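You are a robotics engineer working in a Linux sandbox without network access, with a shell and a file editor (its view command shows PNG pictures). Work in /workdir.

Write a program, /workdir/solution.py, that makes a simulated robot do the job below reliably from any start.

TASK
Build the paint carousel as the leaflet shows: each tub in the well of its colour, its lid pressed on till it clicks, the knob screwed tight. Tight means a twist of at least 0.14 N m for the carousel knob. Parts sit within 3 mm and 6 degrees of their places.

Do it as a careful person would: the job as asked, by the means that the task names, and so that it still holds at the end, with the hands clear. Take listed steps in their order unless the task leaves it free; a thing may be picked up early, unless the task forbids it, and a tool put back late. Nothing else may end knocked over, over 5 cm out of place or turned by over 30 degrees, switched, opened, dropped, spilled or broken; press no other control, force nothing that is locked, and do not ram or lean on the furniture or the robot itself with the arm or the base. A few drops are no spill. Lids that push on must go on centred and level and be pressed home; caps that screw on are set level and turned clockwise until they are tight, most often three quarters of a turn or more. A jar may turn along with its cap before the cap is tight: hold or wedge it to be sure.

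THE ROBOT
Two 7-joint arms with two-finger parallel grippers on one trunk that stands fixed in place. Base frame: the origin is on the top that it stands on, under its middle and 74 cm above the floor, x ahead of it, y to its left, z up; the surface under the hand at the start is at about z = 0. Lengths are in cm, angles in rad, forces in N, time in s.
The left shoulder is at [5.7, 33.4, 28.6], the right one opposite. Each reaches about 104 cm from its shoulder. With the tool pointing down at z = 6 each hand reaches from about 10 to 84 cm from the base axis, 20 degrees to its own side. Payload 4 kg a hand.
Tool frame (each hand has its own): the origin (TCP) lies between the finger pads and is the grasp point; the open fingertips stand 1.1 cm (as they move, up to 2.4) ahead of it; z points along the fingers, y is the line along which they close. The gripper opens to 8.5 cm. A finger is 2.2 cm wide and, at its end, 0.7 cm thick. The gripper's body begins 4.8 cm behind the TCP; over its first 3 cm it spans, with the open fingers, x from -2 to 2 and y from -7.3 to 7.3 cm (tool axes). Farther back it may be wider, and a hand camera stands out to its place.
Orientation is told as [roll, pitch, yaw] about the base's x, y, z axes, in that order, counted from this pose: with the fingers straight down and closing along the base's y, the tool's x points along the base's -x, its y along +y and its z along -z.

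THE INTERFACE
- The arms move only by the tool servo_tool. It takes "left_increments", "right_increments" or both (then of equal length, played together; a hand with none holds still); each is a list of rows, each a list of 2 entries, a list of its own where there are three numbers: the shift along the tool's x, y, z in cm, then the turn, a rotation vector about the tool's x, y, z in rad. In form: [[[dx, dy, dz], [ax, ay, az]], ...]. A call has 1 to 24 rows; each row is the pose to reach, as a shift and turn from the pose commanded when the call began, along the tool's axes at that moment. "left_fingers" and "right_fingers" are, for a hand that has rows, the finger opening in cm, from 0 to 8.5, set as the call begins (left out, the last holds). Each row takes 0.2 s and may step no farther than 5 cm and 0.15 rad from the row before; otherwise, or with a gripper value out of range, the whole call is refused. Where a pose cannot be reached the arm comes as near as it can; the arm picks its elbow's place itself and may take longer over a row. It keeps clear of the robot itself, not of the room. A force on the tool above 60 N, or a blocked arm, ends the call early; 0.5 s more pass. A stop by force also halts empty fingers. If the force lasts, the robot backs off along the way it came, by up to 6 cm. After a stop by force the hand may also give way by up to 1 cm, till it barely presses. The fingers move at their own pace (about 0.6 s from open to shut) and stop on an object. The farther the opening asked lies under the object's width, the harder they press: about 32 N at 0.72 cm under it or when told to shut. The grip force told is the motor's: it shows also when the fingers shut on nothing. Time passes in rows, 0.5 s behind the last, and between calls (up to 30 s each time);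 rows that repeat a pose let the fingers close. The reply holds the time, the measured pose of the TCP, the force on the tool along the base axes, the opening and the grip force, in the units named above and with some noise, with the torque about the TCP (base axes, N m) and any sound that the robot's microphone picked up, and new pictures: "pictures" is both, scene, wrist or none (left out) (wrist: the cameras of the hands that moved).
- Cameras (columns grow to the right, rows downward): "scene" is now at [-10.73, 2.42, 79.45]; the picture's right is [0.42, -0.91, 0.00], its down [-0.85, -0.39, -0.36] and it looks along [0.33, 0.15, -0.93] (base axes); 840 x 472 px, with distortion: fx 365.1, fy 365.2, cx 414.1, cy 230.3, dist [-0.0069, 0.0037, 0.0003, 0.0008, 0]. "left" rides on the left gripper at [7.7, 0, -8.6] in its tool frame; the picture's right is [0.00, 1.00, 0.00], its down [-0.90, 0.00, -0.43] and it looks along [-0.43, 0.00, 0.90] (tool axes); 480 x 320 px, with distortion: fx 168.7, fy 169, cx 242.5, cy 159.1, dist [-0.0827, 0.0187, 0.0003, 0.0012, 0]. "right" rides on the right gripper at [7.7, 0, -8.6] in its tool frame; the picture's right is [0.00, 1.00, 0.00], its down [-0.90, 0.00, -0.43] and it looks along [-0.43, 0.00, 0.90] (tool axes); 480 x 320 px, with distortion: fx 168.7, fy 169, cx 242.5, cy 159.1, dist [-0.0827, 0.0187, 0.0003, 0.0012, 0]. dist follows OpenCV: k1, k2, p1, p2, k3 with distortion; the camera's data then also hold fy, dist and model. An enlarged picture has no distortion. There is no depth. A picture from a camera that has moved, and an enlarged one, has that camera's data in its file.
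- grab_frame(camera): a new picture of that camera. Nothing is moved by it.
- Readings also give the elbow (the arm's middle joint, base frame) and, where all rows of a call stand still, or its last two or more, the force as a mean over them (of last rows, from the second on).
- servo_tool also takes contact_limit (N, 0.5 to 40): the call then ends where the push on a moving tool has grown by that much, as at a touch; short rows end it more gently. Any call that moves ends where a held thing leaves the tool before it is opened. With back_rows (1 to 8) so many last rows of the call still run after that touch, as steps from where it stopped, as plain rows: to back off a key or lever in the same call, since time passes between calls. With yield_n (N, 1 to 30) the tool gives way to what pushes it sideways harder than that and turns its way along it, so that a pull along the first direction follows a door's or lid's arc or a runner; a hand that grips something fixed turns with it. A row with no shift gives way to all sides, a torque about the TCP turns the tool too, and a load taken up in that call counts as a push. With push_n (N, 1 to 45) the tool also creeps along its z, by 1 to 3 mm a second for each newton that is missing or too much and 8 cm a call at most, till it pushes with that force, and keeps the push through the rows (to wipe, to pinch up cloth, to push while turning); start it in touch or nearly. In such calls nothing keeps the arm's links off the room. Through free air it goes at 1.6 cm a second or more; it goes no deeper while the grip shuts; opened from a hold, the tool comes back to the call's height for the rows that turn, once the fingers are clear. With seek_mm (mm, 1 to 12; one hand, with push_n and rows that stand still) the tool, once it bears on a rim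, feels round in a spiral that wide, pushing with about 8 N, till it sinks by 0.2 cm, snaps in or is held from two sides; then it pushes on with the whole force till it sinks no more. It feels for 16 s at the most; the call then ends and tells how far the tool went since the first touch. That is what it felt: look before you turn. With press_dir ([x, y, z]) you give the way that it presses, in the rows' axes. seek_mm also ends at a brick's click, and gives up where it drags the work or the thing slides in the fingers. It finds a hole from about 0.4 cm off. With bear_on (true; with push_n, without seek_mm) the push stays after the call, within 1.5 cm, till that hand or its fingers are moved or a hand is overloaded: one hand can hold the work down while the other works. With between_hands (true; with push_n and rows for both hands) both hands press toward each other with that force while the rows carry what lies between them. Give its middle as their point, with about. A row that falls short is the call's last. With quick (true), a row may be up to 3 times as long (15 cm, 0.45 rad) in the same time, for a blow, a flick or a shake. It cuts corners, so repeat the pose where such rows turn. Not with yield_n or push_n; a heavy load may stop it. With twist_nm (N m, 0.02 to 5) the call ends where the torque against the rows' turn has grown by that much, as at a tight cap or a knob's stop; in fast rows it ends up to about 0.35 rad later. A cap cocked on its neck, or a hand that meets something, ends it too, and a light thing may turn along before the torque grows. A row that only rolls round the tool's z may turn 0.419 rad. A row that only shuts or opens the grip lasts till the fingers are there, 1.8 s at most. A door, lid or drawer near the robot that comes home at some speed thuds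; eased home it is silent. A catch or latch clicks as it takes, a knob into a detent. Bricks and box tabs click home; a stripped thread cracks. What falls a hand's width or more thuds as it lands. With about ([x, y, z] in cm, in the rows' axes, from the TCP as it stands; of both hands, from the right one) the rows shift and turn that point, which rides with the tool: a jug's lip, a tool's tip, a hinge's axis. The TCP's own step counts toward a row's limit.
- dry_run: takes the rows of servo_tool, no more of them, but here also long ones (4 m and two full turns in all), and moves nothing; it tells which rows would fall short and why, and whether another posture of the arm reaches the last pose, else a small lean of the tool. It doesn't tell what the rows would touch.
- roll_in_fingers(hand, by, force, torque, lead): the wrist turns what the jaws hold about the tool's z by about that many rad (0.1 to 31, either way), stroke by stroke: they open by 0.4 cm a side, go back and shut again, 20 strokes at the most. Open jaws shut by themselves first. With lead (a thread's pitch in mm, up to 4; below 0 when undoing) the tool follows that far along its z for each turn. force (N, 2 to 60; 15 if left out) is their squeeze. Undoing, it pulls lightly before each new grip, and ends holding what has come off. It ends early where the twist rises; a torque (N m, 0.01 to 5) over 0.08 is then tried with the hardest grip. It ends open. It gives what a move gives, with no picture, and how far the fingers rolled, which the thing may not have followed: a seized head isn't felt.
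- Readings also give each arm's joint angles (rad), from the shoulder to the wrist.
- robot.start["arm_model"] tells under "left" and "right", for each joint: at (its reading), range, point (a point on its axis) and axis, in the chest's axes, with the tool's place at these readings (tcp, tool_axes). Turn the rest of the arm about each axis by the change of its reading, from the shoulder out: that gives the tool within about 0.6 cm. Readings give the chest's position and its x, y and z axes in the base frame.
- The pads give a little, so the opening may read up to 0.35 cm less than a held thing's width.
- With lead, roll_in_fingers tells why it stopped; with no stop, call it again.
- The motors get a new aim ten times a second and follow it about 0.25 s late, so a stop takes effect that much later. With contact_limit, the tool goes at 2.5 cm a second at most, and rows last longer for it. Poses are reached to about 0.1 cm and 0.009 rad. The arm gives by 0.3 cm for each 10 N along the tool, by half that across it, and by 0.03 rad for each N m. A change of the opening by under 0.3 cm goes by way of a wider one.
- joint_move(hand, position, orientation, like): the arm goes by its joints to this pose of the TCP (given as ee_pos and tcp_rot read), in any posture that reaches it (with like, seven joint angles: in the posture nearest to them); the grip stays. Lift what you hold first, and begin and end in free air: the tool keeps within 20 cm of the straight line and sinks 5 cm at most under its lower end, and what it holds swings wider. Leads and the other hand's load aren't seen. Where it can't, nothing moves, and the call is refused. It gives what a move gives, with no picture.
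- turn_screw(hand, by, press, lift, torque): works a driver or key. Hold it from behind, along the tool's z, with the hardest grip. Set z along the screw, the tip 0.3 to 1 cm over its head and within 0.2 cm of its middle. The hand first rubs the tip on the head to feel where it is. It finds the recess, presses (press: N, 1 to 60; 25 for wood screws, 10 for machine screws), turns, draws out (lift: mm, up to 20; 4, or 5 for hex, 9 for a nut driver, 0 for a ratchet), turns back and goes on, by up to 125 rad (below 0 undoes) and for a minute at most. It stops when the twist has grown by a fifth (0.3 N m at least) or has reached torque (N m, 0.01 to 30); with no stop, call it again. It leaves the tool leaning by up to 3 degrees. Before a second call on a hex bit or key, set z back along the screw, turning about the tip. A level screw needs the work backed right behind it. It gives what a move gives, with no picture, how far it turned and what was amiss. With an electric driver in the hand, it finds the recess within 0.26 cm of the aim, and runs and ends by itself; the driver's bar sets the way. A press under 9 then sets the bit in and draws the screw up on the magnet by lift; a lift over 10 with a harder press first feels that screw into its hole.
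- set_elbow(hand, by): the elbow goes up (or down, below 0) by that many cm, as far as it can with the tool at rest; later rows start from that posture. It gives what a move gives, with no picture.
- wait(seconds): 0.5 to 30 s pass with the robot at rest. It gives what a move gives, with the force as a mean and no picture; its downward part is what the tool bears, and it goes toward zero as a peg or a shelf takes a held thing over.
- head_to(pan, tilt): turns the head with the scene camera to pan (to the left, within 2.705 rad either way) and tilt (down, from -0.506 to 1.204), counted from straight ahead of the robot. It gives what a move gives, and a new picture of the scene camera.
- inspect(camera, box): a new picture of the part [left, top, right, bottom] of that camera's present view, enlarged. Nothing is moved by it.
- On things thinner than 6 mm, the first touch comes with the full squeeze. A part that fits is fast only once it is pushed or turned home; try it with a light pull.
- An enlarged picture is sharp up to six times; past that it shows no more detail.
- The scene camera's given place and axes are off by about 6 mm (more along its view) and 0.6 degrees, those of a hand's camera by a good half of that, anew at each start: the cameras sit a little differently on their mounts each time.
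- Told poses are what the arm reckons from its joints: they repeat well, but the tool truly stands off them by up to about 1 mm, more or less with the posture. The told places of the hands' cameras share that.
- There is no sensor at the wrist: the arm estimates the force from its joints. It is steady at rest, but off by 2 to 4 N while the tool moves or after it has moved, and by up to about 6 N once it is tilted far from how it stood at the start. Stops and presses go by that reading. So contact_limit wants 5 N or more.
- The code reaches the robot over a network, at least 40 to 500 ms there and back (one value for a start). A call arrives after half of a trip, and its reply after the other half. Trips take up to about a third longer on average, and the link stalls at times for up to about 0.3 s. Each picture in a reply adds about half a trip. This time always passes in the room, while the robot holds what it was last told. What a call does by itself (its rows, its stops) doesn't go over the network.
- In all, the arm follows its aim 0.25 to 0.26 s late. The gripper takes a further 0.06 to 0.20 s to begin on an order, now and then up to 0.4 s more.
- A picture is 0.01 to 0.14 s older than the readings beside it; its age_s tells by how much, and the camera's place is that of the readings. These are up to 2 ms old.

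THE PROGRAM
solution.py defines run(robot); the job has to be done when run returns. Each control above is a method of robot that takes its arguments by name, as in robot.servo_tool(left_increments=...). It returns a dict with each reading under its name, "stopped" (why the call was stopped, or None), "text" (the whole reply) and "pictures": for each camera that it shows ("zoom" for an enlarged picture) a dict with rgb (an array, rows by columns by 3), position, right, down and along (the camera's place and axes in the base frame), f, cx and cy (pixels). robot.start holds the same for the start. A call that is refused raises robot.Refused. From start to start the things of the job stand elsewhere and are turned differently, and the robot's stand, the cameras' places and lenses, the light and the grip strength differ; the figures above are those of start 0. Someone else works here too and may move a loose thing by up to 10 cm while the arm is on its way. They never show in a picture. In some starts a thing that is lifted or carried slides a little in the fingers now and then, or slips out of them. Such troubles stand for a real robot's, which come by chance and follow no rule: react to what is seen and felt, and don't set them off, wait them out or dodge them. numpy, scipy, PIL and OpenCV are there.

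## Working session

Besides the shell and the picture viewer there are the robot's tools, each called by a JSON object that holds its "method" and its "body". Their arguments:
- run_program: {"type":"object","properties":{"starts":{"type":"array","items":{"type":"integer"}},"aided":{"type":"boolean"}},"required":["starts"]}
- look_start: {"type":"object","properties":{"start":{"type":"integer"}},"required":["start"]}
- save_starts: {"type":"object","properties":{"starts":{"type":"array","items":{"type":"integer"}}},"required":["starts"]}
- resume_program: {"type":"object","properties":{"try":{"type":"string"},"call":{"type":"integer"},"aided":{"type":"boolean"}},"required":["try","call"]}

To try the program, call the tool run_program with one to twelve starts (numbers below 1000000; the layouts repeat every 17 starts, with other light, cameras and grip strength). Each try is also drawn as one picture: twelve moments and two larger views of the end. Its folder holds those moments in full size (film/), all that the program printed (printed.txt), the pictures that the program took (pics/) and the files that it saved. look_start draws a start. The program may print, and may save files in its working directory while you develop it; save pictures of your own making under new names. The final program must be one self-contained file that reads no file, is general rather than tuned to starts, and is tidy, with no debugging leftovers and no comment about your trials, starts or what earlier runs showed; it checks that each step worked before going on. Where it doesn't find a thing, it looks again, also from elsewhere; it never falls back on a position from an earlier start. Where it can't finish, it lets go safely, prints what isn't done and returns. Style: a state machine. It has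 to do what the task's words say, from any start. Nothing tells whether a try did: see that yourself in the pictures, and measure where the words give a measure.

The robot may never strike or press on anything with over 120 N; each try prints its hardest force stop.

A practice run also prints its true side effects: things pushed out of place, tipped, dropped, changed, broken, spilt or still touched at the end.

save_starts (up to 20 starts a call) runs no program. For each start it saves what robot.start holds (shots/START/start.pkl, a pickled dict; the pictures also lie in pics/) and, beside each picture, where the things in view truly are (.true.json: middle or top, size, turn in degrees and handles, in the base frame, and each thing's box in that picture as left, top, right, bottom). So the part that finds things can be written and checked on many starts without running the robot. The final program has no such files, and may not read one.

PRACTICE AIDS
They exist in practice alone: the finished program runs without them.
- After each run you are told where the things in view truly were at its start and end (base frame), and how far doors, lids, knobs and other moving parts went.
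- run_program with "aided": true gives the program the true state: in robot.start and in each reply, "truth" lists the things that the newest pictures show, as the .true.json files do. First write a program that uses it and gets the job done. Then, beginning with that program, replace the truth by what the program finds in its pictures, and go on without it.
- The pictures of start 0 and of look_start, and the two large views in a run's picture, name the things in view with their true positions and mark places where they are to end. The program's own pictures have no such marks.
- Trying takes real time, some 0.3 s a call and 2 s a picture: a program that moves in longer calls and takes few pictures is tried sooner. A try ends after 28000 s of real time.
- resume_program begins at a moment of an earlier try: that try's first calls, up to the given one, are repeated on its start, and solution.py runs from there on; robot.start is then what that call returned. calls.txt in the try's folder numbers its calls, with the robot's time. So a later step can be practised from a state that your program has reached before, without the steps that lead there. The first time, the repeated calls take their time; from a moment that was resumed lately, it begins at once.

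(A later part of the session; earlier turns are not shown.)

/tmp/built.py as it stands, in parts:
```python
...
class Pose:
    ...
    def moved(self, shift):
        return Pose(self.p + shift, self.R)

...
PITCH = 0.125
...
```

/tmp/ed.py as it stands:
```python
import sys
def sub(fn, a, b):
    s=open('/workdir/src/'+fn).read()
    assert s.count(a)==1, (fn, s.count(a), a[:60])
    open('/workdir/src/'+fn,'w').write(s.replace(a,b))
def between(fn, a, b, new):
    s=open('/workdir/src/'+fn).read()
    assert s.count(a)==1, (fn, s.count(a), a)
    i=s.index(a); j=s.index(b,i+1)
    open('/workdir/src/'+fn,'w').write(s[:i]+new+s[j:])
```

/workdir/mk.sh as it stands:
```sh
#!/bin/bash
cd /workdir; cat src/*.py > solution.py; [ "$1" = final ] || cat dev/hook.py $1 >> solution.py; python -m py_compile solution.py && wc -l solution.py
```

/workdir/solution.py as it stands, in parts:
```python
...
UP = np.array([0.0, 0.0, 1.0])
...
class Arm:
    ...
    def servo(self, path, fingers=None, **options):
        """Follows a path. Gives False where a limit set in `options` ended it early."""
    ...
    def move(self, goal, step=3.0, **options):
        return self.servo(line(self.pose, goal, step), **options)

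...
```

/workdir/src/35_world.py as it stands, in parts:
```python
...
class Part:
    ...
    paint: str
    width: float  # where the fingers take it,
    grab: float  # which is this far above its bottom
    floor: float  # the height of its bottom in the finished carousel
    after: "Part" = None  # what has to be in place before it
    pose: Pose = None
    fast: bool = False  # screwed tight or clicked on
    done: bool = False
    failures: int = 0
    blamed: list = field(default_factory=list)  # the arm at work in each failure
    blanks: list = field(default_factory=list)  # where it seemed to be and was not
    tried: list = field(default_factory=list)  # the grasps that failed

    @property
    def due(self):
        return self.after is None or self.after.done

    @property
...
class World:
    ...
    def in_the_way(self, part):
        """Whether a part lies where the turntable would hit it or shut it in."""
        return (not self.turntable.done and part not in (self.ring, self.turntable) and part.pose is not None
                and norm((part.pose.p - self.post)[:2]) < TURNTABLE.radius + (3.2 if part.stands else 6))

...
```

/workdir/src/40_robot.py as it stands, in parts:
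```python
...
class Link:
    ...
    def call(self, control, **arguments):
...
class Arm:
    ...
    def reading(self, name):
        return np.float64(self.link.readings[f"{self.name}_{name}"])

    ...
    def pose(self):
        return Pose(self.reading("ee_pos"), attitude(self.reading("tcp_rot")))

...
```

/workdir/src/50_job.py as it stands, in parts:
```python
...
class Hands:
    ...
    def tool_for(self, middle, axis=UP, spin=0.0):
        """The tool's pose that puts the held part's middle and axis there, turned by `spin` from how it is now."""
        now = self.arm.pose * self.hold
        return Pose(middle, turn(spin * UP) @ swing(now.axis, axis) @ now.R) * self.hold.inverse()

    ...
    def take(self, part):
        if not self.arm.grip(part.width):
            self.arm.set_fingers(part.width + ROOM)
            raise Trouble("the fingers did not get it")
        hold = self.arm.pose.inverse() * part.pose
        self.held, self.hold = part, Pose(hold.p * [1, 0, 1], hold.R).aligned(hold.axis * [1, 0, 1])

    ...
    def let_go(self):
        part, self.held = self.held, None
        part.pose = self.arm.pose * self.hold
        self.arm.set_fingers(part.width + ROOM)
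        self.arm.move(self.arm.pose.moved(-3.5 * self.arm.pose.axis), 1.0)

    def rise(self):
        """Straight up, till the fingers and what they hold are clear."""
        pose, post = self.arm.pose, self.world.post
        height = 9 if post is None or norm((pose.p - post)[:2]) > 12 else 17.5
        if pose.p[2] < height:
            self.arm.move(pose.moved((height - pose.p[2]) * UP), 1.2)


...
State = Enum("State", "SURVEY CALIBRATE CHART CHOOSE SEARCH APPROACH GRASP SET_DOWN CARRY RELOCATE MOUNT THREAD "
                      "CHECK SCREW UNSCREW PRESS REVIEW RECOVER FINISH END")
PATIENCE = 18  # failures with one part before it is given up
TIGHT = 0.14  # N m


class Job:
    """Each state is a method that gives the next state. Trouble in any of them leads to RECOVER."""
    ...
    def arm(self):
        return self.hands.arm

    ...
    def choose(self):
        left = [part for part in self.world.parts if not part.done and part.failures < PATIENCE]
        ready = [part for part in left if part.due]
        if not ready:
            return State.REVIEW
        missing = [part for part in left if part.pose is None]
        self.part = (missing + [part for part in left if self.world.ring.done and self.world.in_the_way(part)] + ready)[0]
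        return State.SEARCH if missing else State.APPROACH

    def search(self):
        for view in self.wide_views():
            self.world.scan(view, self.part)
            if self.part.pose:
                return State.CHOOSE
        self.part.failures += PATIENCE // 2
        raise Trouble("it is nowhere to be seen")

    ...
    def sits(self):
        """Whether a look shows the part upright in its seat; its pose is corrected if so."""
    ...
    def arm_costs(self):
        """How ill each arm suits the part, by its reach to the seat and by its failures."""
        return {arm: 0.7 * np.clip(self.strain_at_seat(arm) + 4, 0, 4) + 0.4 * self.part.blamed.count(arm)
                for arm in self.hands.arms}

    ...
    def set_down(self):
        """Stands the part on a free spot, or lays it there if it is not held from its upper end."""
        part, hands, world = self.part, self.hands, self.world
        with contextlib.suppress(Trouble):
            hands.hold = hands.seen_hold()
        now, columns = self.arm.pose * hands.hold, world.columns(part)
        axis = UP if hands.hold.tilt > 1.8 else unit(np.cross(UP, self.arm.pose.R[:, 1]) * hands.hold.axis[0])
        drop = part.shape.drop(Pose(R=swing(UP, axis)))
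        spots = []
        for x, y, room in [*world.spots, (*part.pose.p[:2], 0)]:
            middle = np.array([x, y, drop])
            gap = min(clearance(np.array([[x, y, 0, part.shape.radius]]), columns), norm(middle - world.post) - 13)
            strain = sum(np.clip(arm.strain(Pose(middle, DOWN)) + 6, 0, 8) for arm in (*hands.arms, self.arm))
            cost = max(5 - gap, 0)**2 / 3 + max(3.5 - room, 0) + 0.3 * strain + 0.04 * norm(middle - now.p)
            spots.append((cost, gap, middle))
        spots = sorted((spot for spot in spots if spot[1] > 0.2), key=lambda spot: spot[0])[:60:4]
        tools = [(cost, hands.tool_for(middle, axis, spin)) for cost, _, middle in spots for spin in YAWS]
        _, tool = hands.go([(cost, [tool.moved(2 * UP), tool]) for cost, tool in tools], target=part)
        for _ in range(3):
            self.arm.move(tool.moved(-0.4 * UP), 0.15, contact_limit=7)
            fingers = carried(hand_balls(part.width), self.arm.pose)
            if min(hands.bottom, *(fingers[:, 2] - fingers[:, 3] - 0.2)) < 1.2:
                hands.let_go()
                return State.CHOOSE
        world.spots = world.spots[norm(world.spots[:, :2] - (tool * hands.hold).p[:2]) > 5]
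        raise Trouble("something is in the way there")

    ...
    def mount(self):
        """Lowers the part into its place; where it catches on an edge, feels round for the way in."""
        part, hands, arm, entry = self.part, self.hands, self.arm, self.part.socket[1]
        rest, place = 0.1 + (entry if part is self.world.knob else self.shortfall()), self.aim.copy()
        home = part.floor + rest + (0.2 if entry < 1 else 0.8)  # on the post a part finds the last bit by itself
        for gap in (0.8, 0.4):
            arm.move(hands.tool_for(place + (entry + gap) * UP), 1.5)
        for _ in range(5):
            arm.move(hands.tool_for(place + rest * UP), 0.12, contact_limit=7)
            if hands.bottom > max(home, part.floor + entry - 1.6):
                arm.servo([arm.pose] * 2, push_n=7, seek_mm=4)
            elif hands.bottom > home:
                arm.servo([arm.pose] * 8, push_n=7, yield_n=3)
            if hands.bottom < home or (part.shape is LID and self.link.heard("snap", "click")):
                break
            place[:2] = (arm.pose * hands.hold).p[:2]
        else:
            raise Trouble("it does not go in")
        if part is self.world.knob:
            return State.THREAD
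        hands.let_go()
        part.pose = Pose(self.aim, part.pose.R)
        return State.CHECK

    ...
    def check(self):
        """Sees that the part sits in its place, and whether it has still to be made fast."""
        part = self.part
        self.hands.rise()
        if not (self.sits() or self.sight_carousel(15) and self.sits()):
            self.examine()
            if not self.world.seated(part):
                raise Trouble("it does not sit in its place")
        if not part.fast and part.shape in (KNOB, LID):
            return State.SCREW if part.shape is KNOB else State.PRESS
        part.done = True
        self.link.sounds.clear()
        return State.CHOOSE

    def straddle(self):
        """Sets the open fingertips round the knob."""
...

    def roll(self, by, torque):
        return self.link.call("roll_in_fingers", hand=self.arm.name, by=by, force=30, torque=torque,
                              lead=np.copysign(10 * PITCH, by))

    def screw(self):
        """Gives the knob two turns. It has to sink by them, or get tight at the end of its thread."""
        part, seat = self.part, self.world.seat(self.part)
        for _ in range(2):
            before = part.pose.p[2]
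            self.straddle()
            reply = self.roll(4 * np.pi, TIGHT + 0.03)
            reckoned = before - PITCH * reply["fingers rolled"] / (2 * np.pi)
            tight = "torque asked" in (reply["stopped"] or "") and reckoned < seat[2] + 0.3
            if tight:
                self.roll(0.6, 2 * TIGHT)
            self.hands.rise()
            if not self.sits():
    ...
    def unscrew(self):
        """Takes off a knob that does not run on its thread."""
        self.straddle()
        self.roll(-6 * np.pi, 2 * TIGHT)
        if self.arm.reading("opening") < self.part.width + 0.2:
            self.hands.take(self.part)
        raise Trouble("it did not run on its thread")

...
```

```bash
cd /tmp; cat > p2.py <<'EOF'
from ed import *
sub('50_job.py','''*(fingers[:, 2] - fingers[:, 3] - 0.2))''','''*(fingers[:, 2] - fingers[:, 3]))''')
between('50_job.py','''        for _ in range(5):
            arm.move(hands.tool_for(place + rest''','''            if hands.bottom < home or''','''        for _ in range(5):
            before = hands.bottom
            arm.move(hands.tool_for(place + rest * UP), 0.12, contact_limit=7)
            if hands.bottom > max(home, before - 2):
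                arm.servo([arm.pose] * 2, push_n=7, seek_mm=4)
''')
EOF
python p2.py; cd /workdir; ./mk.sh; awk 'length>120{print FILENAME": "FNR": "length}' src/*.py; python -m pyflakes solution.py 2>&1 | head; grep -n "THREAD knob" -A22 runs/021_start37/log.txt | cut -c1-260; cat runs/021_start37/calls.txt | awk '$2>325 && $2<375'
```

```text
1661 solution.py
src/50_job.py: 244: 122
python3.13: No module named pyflakes
100:[328] THREAD knob 
101-[330]       call servo {'push_n': 7, 'twist_nm': 0.4} stopped in row 5 (left hand): the torque grew by the amount   [35.72, 3.66, 13.64] F [2.5, -1.3, -0.5] T [0.36, 0.25, -0.09] 
102-[352]       call servo {'push_n': 7, 'twist_nm': 0.4} None  [35.88, 3.78, 13.6] F [-1.4, 0.7, 8.9] T [0.27, 0.19, 0.01] 
103-[354]       call servo {'push_n': 7, 'twist_nm': 0.4} None  [35.88, 3.67, 13.57] F [-0.9, 1.7, 7.1] T [-0.01, 0.08, -0.12] 
104-[358] CHECK knob 
105-[359]     sits v42 True [35.74  3.66 11.82] t0.7 true ([35.8, 3.7, 11.8], 0, 53.0)
106-[359]     supports [0.75, 0.75]
107-[359] SCREW knob [35.74  3.66 11.82] t0.7
108-[362]     at left [35.75  3.59 15.97] [-0.    0.   -0.52] q [ 0.8  0.4  0.1  1.8 -0.1  0.9  2.9]
109-[426]       call roll_ {'hand': 'left', 'by': 12.566370614359172, 'force': 30, 'torque': 0.17, 'lead': np.float64(1.25)} None  [35.83, 3.67, 13.38] F [1.7, -0.4, -0.4] T [0.1, 0.43, -0.05] 12.566
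110-[428]     sits v43 True [35.75  3.64 11.6 ] t0.9 true ([35.8, 3.7, 11.6], 0, 51.0)
111-[428] SCREW knob [35.75  3.64 11.6 ] t0.9
112-[431]     at left [35.74  3.63 15.69] [ 0.    0.01 -0.53] q [ 0.1  0.7 -1.   1.8  0.6  1.1  2.3]
113-[495]       call roll_ {'hand': 'left', 'by': 12.566370614359172, 'force': 30, 'torque': 0.17, 'lead': np.float64(1.25)} None  [35.8, 3.7, 13.08] F [-0.5, -1.4, 0.9] T [0.09, -0.11, 0.07] 12.566
114-[496]     sits v44 True [35.73  3.65 11.33] t0.8 true ([35.8, 3.7, 11.3], 0, 49.0)
115-[496] SCREW knob [35.73  3.65 11.33] t0.8
116-[499]     at left [35.68  3.72 15.47] [-0.   -0.   -0.53] q [ 0.1  0.7 -1.   1.8  0.7  1.   2.3]
117-[555]       call roll_ {'hand': 'left', 'by': 12.566370614359172, 'force': 30, 'torque': 0.17, 'lead': np.float64(1.25)} the twist at the wrist rose to the torque asked for  [35.78, 3.65, 12.78] F [0.9, -1.1, 1.5] T [0.1, 0.05, -0.16] 7.383
118-[568]       call roll_ {'hand': 'left', 'by': 0.6, 'force': 30, 'torque': 0.28, 'lead': np.float64(1.25)} the twist at the wrist rose to the torque asked for  [35.78, 3.66, 12.77] F [1.2, -0.3, -0.3] T [0.17, 0.22, -0.05] 0.017
119-[569]     sits v45 True [35.78  3.61 11.21] t0.9 true ([35.8, 3.7, 11.2], 0, -41.0)
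120-[569] CHECK knob 
121-[569]     sits v46 True [35.78  3.62 11.2 ] t1.0 true ([35.8, 3.7, 11.2], 0, -41.0)
122-[569]     supports [0.87, 0.87]
176 325.6 s servo_tool
177 327.6 s servo_tool
178 330.0 s servo_tool
179 331.5 s servo_tool
180 337.7 s servo_tool
181 338.8 s servo_tool
182 343.7 s servo_tool
183 345.2 s servo_tool
184 351.6 s servo_tool
185 353.9 s servo_tool
186 356.0 s servo_tool
187 357.8 s servo_tool
188 358.8 s servo_tool
189 359.3 s inspect
190 360.0 s dry_run
191 361.5 s servo_tool
192 363.3 s servo_tool
193 364.4 s servo_tool
```

View /workdir/runs/021_start36/film.png

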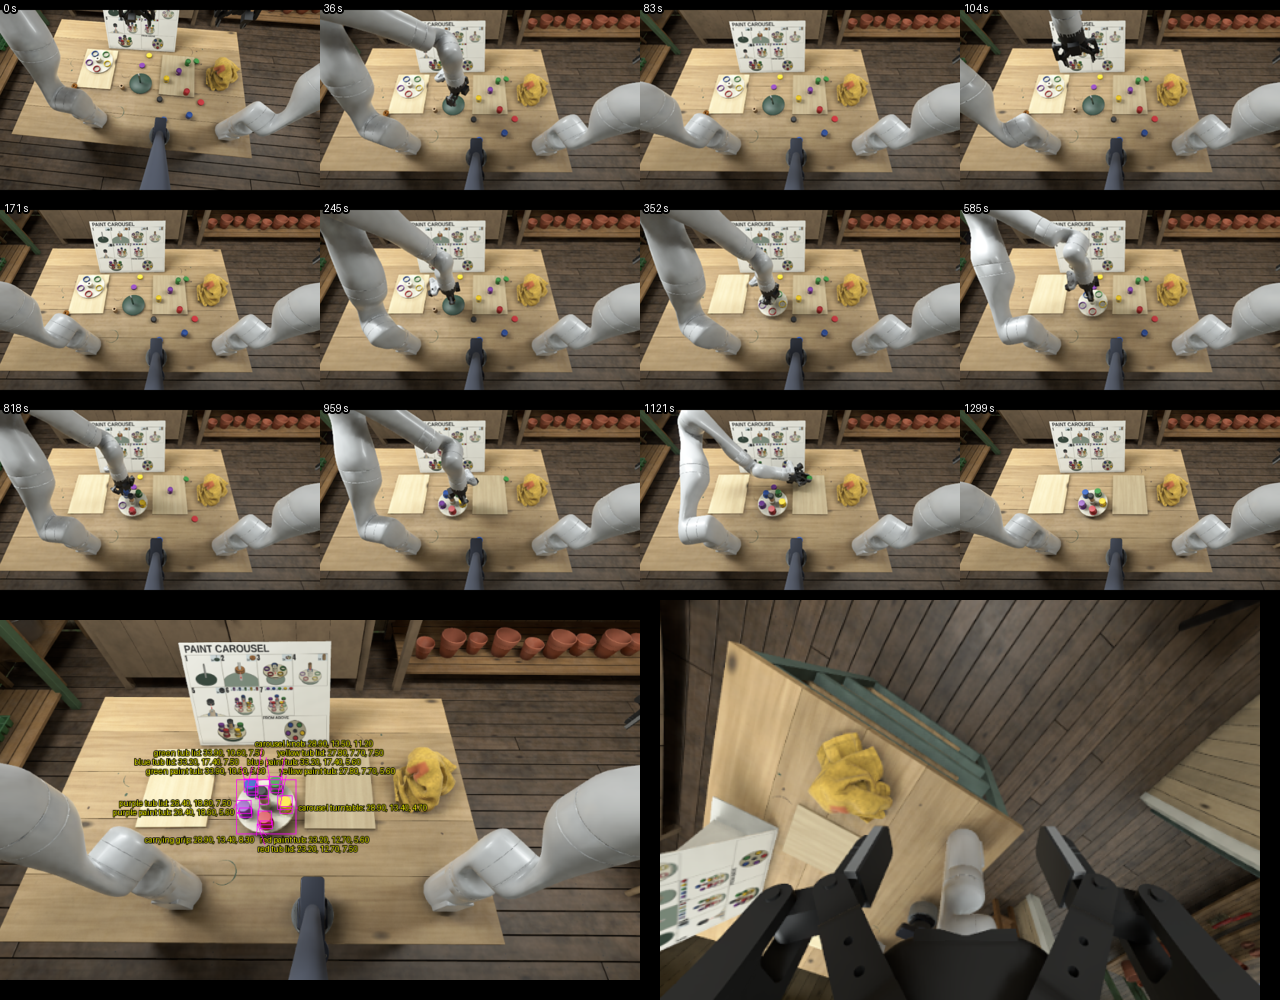

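```bash
cd /workdir; python - <<'EOF'
import glob,re
for f in sorted(glob.glob('runs/02[01]_*/log.txt')):
    out=[]
    for l in open(f):
        if 'call roll_' in l:
            m=re.search(r"'torque': ([\d.]+).*?\} (.*?)  ?\[.*\] ([-\d.]+)$",l.strip())
            out.append(f"{m.group(1)}:{m.group(2)[:60].replace('the twist at the wrist rose to the torque asked for','TQ').strip()}:{m.group(3)}")
        if 'sits' in l and out and len(out)<9 and re.search(r' 11\.\d+ *\] t',l): out.append('z'+re.search(r'(11\.\d+) *\] t',l).group(1))
    print(f[5:16],' '.join(out))
EOF
```

```text
020_start21 0.17:None:12.566 z11.51 0.17:None:12.566 z11.26 0.17:TQ:3.718 0.28:TQ:0.262 z11.17 z11.18 z11.24
020_start22 0.17:None:12.566 z11.55 0.17:None:12.566 z11.32 0.17:TQ:3.997 0.28:TQ:0.035 z11.2 z11.19 z11.28
020_start23 0.17:None:12.566 z11.52 0.17:None:12.566 z11.29 0.17:TQ:3.56 0.28:TQ:0.035 z11.18 z11.18 z11.22
020_start24 0.17:None:12.566 z11.53 0.17:None:12.566 z11.29 0.17:TQ:4.032 0.28:TQ:0.017 z11.18 z11.19 z11.19
020_start25 0.17:None:12.566 z11.54 0.17:None:12.566 z11.3 0.17:TQ:3.927 0.28:TQ:0.262 z11.19 z11.18 z11.22
020_start26 0.17:None:12.566 z11.52 0.17:None:12.566 z11.27 0.17:TQ:3.735 0.28:TQ:0.017 z11.17 z11.18 z11.18
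020_start27 0.17:None:12.566 z11.49 0.17:None:12.566 z11.24 0.17:TQ:3.927 0.28:TQ:0.017 z11.2 z11.19 z11.21
020_start29 0.17:None:12.566 z11.56 0.17:None:12.566 z11.29 0.17:TQ:6.859 0.28:TQ:0.035 z11.15 z11.15 z11.21
020_start30 0.17:None:12.566 z11.47 0.17:None:12.566 z11.21 0.17:TQ:3.543 0.28:TQ:0.017 z11.17 z11.18 z11.21
020_start31 0.17:None:12.566 z11.5 0.17:None:12.566 z11.29 0.17:TQ:3.892 0.28:TQ:0.035 z11.17 z11.17 z11.21
020_start32 0.17:None:12.566 z11.48 0.17:None:12.566 z11.25 0.17:TQ:3.648 0.28:TQ:0.035 z11.18 z11.19 z11.24
020_start33 
021_start33 0.17:None:12.566 z11.52 0.17:None:12.566 z11.25 0.17:TQ:3.927 0.28:TQ:0.035 z11.15 z11.16 z11.25
021_start34 0.17:None:12.566 z11.44 0.17:None:12.566 z11.18 0.17:TQ:3.892 0.28:TQ:0.017 z11.11 z11.12 z11.27
021_start35 0.17:None:12.566 z11.5 0.17:None:12.566 z11.24 0.17:TQ:3.857 0.28:TQ:0.035 z11.16 z11.16 z11.22
021_start36 0.17:None:12.566 z11.54 0.17:None:12.566 z11.28 0.17:TQ:3.892 0.28:TQ:0.017 z11.18 z11.18 z11.22
021_start37 0.17:None:12.566 z11.6 0.17:None:12.566 z11.33 0.17:TQ:7.383 0.28:TQ:0.017 z11.21 z11.2 z11.22
021_start38 0.17:None:12.566 z11.5 0.17:None:12.566 z11.24 0.17:TQ:3.857 0.28:TQ:0.035 z11.18 z11.17 z11.22
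021_start39 0.17:None:12.566 z11.49 0.17:None:12.566 z11.24 0.17:TQ:3.997 0.28:TQ:0.017 z11.17 z11.16 z11.22
021_start40 0.17:None:12.566 z11.46 0.17:None:12.566 z11.21 0.17:TQ:3.543 0.28:TQ:0.035 z11.15 z11.15 z11.19
```

```bash
cd /tmp; cat > p3.py <<'EOF'
from ed import *
between('50_job.py','''    def roll(self, by, torque):''','''            self.hands.rise()
            if not self.sits():''','''    def roll(self, by, torque):
        """Turns the knob. Gives whether the twist rose to the torque."""
        reply = self.link.call("roll_in_fingers", hand=self.arm.name, by=by, force=30, torque=torque,
                               lead=float(np.copysign(10 * PITCH, by)))
        return "torque asked" in (reply["stopped"] or "")

    def screw(self):
        """Gives the knob two turns. It has to sink by them, or get tight at the end of its thread and stay so."""
        part, seat = self.part, self.world.seat(self.part)
        for _ in range(2):
            before = part.pose.p[2]
            self.straddle()
            snug = self.roll(4 * np.pi, SNUG)
            reckoned = before - PITCH * self.link.readings["fingers rolled"] / (2 * np.pi)
            tight = snug and reckoned < seat[2] + 0.3 and (self.roll(0.6, FIRM) or self.roll(0.6, SNUG))
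''')
sub('50_job.py','''self.roll(-6 * np.pi, 2 * TIGHT)''','''self.roll(-6 * np.pi, FIRM)''')
sub('50_job.py','''TIGHT = 0.14  # N m
''','''SNUG, FIRM = 0.17, 0.28  # twists of the knob in N m; it counts as tight from 0.14 on
''')
sub('50_job.py','''        self.part = (missing + [part for part in left if self.world.ring.done and self.world.in_the_way(part)] + ready)[0]
''','''        hindering = [part for part in left if self.world.ring.done and self.world.in_the_way(part)]
        self.part = (missing + hindering + ready)[0]
''')
EOF
python p3.py; cd /workdir; cat > dev/force_unscrew.py <<'EOF'

_screw = Job.screw; _once = [0]
def _s2(self):
    _once[0] += 1
    return State.UNSCREW if _once[0] == 1 else _screw(self)
Job.screw = _s2
_choose = Job.choose
Job.choose = lambda self: State.FINISH if self.world.knob.done else _choose(self)
EOF
./mk.sh dev/force_unscrew.py
```

```text
1670 solution.py
```

{"method": "run_program", "body": {"starts": [39,40], "aided": true}}

```text
start 39: the program ran to its end; ended at 568 s after 268 calls; force stops 0; side effects: none; picture: runs/022_start39/film.png
truly, at the start (base frame, cm): carousel foot middle [39.0, 15.0, 5.5], turned -90.0 degrees; bearing ring middle [40.9, 55.9, 0.6], turned -170.0 degrees; carousel turntable middle [36.5, 34.9, 2.7], turned -148.0 degrees; red paint tub middle [59.3, -13.7, 1.9], turned -101.0 degrees; yellow paint tub middle [28.9, 15.9, 1.9], turned 66.0 degrees; green paint tub middle [12.6, -2.8, 1.9], turned 154.0 degrees; blue paint tub middle [45.6, -14.8, 2.8], turned -4.0 degrees; purple paint tub middle [18.5, -8.3, 1.9], turned 91.0 degrees; carrying grip middle [33.3, 59.1, 1.8], turned 115.0 degrees; red tub lid middle [36.9, -18.3, 1.2], turned 40.0 degrees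; yellow tub lid middle [27.9, 7.6, 0.6], turned 143.0 degrees; green tub lid middle [20.6, 8.4, 0.6], turned 137.0 degrees; blue tub lid middle [41.6, -0.7, 1.5], turned 50.0 degrees; purple tub lid middle [44.7, 5.1, 0.6], turned 88.0 degrees; carousel knob middle [18.1, 40.2, 0.9], turned 99.0 degrees; carousel leaflet middle [61.5, 15.0, 13.3], turned -90.0 degrees
truly, at the end (base frame, cm): carousel foot middle [42.8, 19.9, 5.5], turned -90.0 degrees; bearing ring middle [42.8, 19.9, 2.4], turned -166.0 degrees; carousel turntable middle [42.8, 19.9, 4.7], turned -147.0 degrees; red paint tub middle [59.3, -13.7, 1.9], turned -101.0 degrees; yellow paint tub middle [28.9, 15.9, 1.9], turned 66.0 degrees; green paint tub middle [12.6, -2.8, 1.9], turned 154.0 degrees; blue paint tub middle [45.6, -14.8, 2.8], turned -4.0 degrees; purple paint tub middle [18.5, -8.3, 1.9], turned 91.0 degrees; carrying grip middle [42.8, 19.9, 8.3], turned 113.0 degrees; red tub lid middle [36.9, -18.3, 1.2], turned 40.0 degrees; yellow tub lid middle [27.9, 7.6, 0.6], turned 143.0 degrees; green tub lid middle [20.6, 8.4, 0.6], turned 137.0 degrees; blue tub lid middle [41.6, -0.7, 1.5], turned 50.0 degrees; purple tub lid middle [44.7, 5.1, 0.6], turned 88.0 degrees; carousel knob middle [42.8, 19.9, 11.2], turned 40.0 degrees
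calibrate, bearing ring: the pictures of the foot disagree
unscrew, knob: it did not run on its thread
Not done: red tub, yellow tub, green tub, blue tub, purple tub, red lid, yellow lid, green lid, blue lid, purple lid

start 40: the program ran to its end; ended at 592 s after 246 calls; force stops 0; side effects: none; picture: runs/022_start40/film.png
truly, at the start (base frame, cm): carousel foot middle [34.7, 14.7, 5.5], turned -179.0 degrees; bearing ring middle [25.2, 49.6, 0.6], turned -179.0 degrees; carousel turntable middle [39.5, 33.7, 2.7], turned -175.0 degrees; red paint tub middle [52.4, -20.5, 1.9], turned 62.0 degrees; yellow paint tub middle [22.3, 12.1, 1.9], turned -99.0 degrees; green paint tub middle [17.7, 6.8, 1.9], turned -14.0 degrees; blue paint tub middle [29.4, -21.4, 1.9], turned -4.0 degrees; purple paint tub middle [22.2, 19.3, 1.9], turned -103.0 degrees; carrying grip middle [45.3, 53.6, 1.8], turned -38.0 degrees; red tub lid middle [27.8, -8.5, 1.5], turned -34.0 degrees; yellow tub lid middle [15.1, -4.8, 0.6], turned 138.0 degrees; green tub lid middle [27.9, -0.1, 1.5], turned 137.0 degrees; blue tub lid middle [45.9, 9.3, 0.6], turned 34.0 degrees; purple tub lid middle [56.2, -13.8, 0.6], turned -46.0 degrees; carousel knob middle [18.3, 40.1, 0.9], turned 174.0 degrees; yellow painting shirt middle [38.9, -33.0, 3.3], its own corners (two of the hem, then the upper outer ends) [[30.5, -33.9, 0.2], [37.5, -32.6, 0.1], [43.4, -42.7, 0.1], [32.9, -25.6, 0.1]], the middle of its top edge [47.6, -35.6, 0.2], 21% lying open
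truly, at the end (base frame, cm): carousel foot middle [34.7, 14.7, 5.5], turned -179.0 degrees; bearing ring middle [34.7, 14.7, 2.4], turned -173.0 degrees; carousel turntable middle [34.7, 14.7, 4.7], turned -175.0 degrees; red paint tub middle [52.4, -20.5, 1.9], turned 62.0 degrees; yellow paint tub middle [22.3, 12.1, 1.9], turned -99.0 degrees; green paint tub middle [17.7, 6.8, 1.9], turned -14.0 degrees; blue paint tub middle [29.4, -21.4, 1.9], turned -4.0 degrees; purple paint tub middle [22.2, 19.3, 1.9], turned -103.0 degrees; carrying grip middle [34.7, 14.7, 8.3], turned -36.0 degrees; red tub lid middle [27.8, -8.5, 1.5], turned -34.0 degrees; yellow tub lid middle [15.1, -4.8, 0.6], turned 138.0 degrees; green tub lid middle [27.9, -0.1, 1.5], turned 137.0 degrees; blue tub lid middle [45.9, 9.3, 0.6], turned 34.0 degrees; purple tub lid middle [56.2, -13.8, 0.6], turned -46.0 degrees; carousel knob middle [34.7, 14.7, 11.2], turned -170.0 degrees
unscrew, knob: it did not run on its thread
Not done: red tub, yellow tub, green tub, blue tub, purple tub, red lid, yellow lid, green lid, blue lid, purple lid
```

```bash
cd /workdir; for s in 39 40; do grep "UNSCREW knob" -B3 -A22 runs/022_start$s/log.txt | cut -c1-250 | sed "s/'force': 30, //"; echo; done
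```

```text
[308] CHECK knob 
[309]     sits v47 True [42.83 19.81 11.75] t0.7 true ([42.8, 19.8, 11.7], 0, 1.0)
[309]     supports [0.92, 0.92]
[309] UNSCREW knob 
[311]     at right [42.81 19.9  15.83] [0.01 0.01 1.83] q [ 1.   0.9  0.2  0.8 -0.1  1.4 -2.2]
[342]       call roll_ {'hand': 'right', 'by': -18.84955592153876, 'torque': 0.28, 'lead': -1.25} it has come off its thread and is still held  [42.83, 19.88, 14.2] F [1.9, 0.3, -1.5] T [-0.1, 0.22, -0.1] -8.552
[343]     took [ 0.07 -0.    2.43] t179.5 3.15 22.4
[343]   !!! TROUBLE unscrew knob it did not run on its thread [42.83 19.88 14.18]
[343] RECOVER knob 
[344] CARRY knob 
[347]     at right [49.16 15.42 16.73] [ 0.    0.01 -0.61] q [ 0.7  1.  -0.5  0.8  0.4  1.4  1.5]
[347]     locate v48 1 [42.79 19.94  0.  ]
[349]     hold v50 [ 0.04 -0.03  1.83] t179.8 mis [-0.02 -0.03 -0.6 ] true [-0.02 -0.06  1.71]
[349]     supports [0.69, 0.68, 0.72, 0.43, 0.27, 0.27, 0.38, 0.32]
[349] MOUNT knob [42.81 19.92 11.15]
[352] THREAD knob 
[358]       call servo {'push_n': 7, 'twist_nm': 0.4} None  [42.81, 19.92, 13.58] F [0.8, -1.8, 5.6] T [-0.31, 0.25, 0.24] 
[360]       call servo {'push_n': 7, 'twist_nm': 0.4} None  [42.83, 19.92, 13.56] F [-1.1, -4.9, 7.6] T [-0.27, 0.06, 0.15] 
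[376]       call servo {'push_n': 7, 'twist_nm': 0.4} None  [42.82, 19.88, 13.78] F [-1.3, -5.3, 6.7] T [-0.38, 0.14, 0.16] 
[378]       call servo {'push_n': 7, 'twist_nm': 0.4} None  [42.85, 19.91, 13.73] F [-2.0, -9.5, 7.9] T [-0.12, 0.12, 0.0] 
[380] CHECK knob 
[381]     sits v51 True [42.83 19.86 11.76] t0.7 true ([42.8, 19.9, 11.7], 0, -81.0)
[381]     supports [0.85, 0.85]
[381] SCREW knob [42.83 19.86 11.76] t0.7
[382]     at right [42.79 19.8  15.9 ] [-0.   -0.    1.57] q [ 1.1  0.9  0.4  0.9 -0.3  1.4 -2.4]
[445]       call roll_ {'hand': 'right', 'by': 12.566370614359172, 'torque': 0.17, 'lead': 1.25} None  [42.84, 19.94, 13.21] F [0.6, 0.7, -0.4] T [-0.13, -0.02, 0.06] 12.566

[329] CHECK knob 
[330]     sits v42 True [34.63 14.66 11.74] t0.6 true ([34.7, 14.7, 11.7], 0, 60.0)
[330]     supports [0.93, 0.93]
[330] UNSCREW knob 
[332]     at right [34.64 14.66 15.93] [0.   0.   1.31] q [ 1.2  0.7  0.3  1.3 -0.2  1.1 -2.7]
[363]       call roll_ {'hand': 'right', 'by': -18.84955592153876, 'torque': 0.28, 'lead': -1.25} it has come off its thread and is still held  [34.77, 14.62, 14.07] F [-1.9, 0.1, -0.3] T [-0.03, -0.33, -0.11] -8.552
[364]     took [0.11 0.   2.32] t179.6 3.16 23.7
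[364]   !!! TROUBLE unscrew knob it did not run on its thread [34.77 14.62 14.06]
[364] RECOVER knob 
[365] CARRY knob 
[367]     at right [41.72 18.02 16.63] [0.   0.01 0.44] q [ 0.6  1.  -0.9  0.9  0.7  1.4  2.3]
[367]     locate v43 1 [34.72 14.61  0.  ]
[369]     hold v45 [-0.    0.03  1.98] t179.6 mis [-0.12  0.03 -0.34] true [-0.05  0.07  1.97]
[369]     supports [0.7, 0.66, 0.68, 0.68, 0.66, 0.28, 0.32, 0.68]
[369] MOUNT knob [34.72 14.66 11.15]
[372] THREAD knob 
[378]       call servo {'push_n': 7, 'twist_nm': 0.4} None  [34.7, 14.68, 13.75] F [-2.0, -4.1, 7.0] T [0.02, -0.24, 0.01] 
[380]       call servo {'push_n': 7, 'twist_nm': 0.4} None  [34.7, 14.68, 13.71] F [-1.6, -4.0, 5.3] T [0.11, -0.01, 0.04] 
[396]       call servo {'push_n': 7, 'twist_nm': 0.4} None  [34.69, 14.7, 14.05] F [-1.9, -3.6, 6.5] T [-0.06, -0.13, 0.14] 
[398]       call servo {'push_n': 7, 'twist_nm': 0.4} None  [34.7, 14.71, 14.03] F [-2.8, -4.9, 6.8] T [0.06, -0.11, -0.01] 
[401] CHECK knob 
[402]     sits v46 True [34.65 14.63 11.75] t0.4 true ([34.7, 14.7, 11.7], 0, 70.0)
[402]     supports [0.79, 0.79]
[402] SCREW knob [34.65 14.63 11.75] t0.4
[403]     at right [34.7  14.64 15.91] [0.   0.   2.61] q [ 1.1  0.7  0.2  1.3 -0.1  1.1 -1.5]
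[467]       call roll_ {'hand': 'right', 'by': 12.566370614359172, 'torque': 0.17, 'lead': 1.25} None  [34.73, 14.67, 13.07] F [0.5, 0.0, -2.0] T [0.05, 0.17, 0.0] 12.566
```

```bash
cd /tmp; cat > p4.py <<'EOF'
from ed import *
sub('50_job.py','''        self.straddle()
        self.roll(-6 * np.pi, FIRM)
        if self.arm.reading("opening") < self.part.width + 0.2:
            self.hands.take(self.part)
''','''        self.straddle()
        part, before = self.part, self.arm.pose.p
        self.roll(-6 * np.pi, FIRM)
        if self.arm.reading("opening") < part.width + 0.2:
            part.pose = part.pose.moved(self.arm.pose.p - before)
            self.hands.take(part)
''')
sub('50_job.py','''                hands.let_go()
                return State.CHOOSE
''','''                hands.let_go()
                part.setbacks += 1
                return State.CHOOSE
''')
EOF
python p4.py; cd /workdir; sed -i 's/\.failures/.setbacks/g; s/    failures: int = 0/    setbacks: int = 0/; s/# the arm at work in each failure/# the arm at work in each mishap/; s/# failures with one part before/# setbacks with one part before/; s/and by its failures\./and by its mishaps./' src/*.py; grep -n "failure" src/*.py dev/hook.py dev/mock.py; ./mk.sh
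```

```text
1665 solution.py
```

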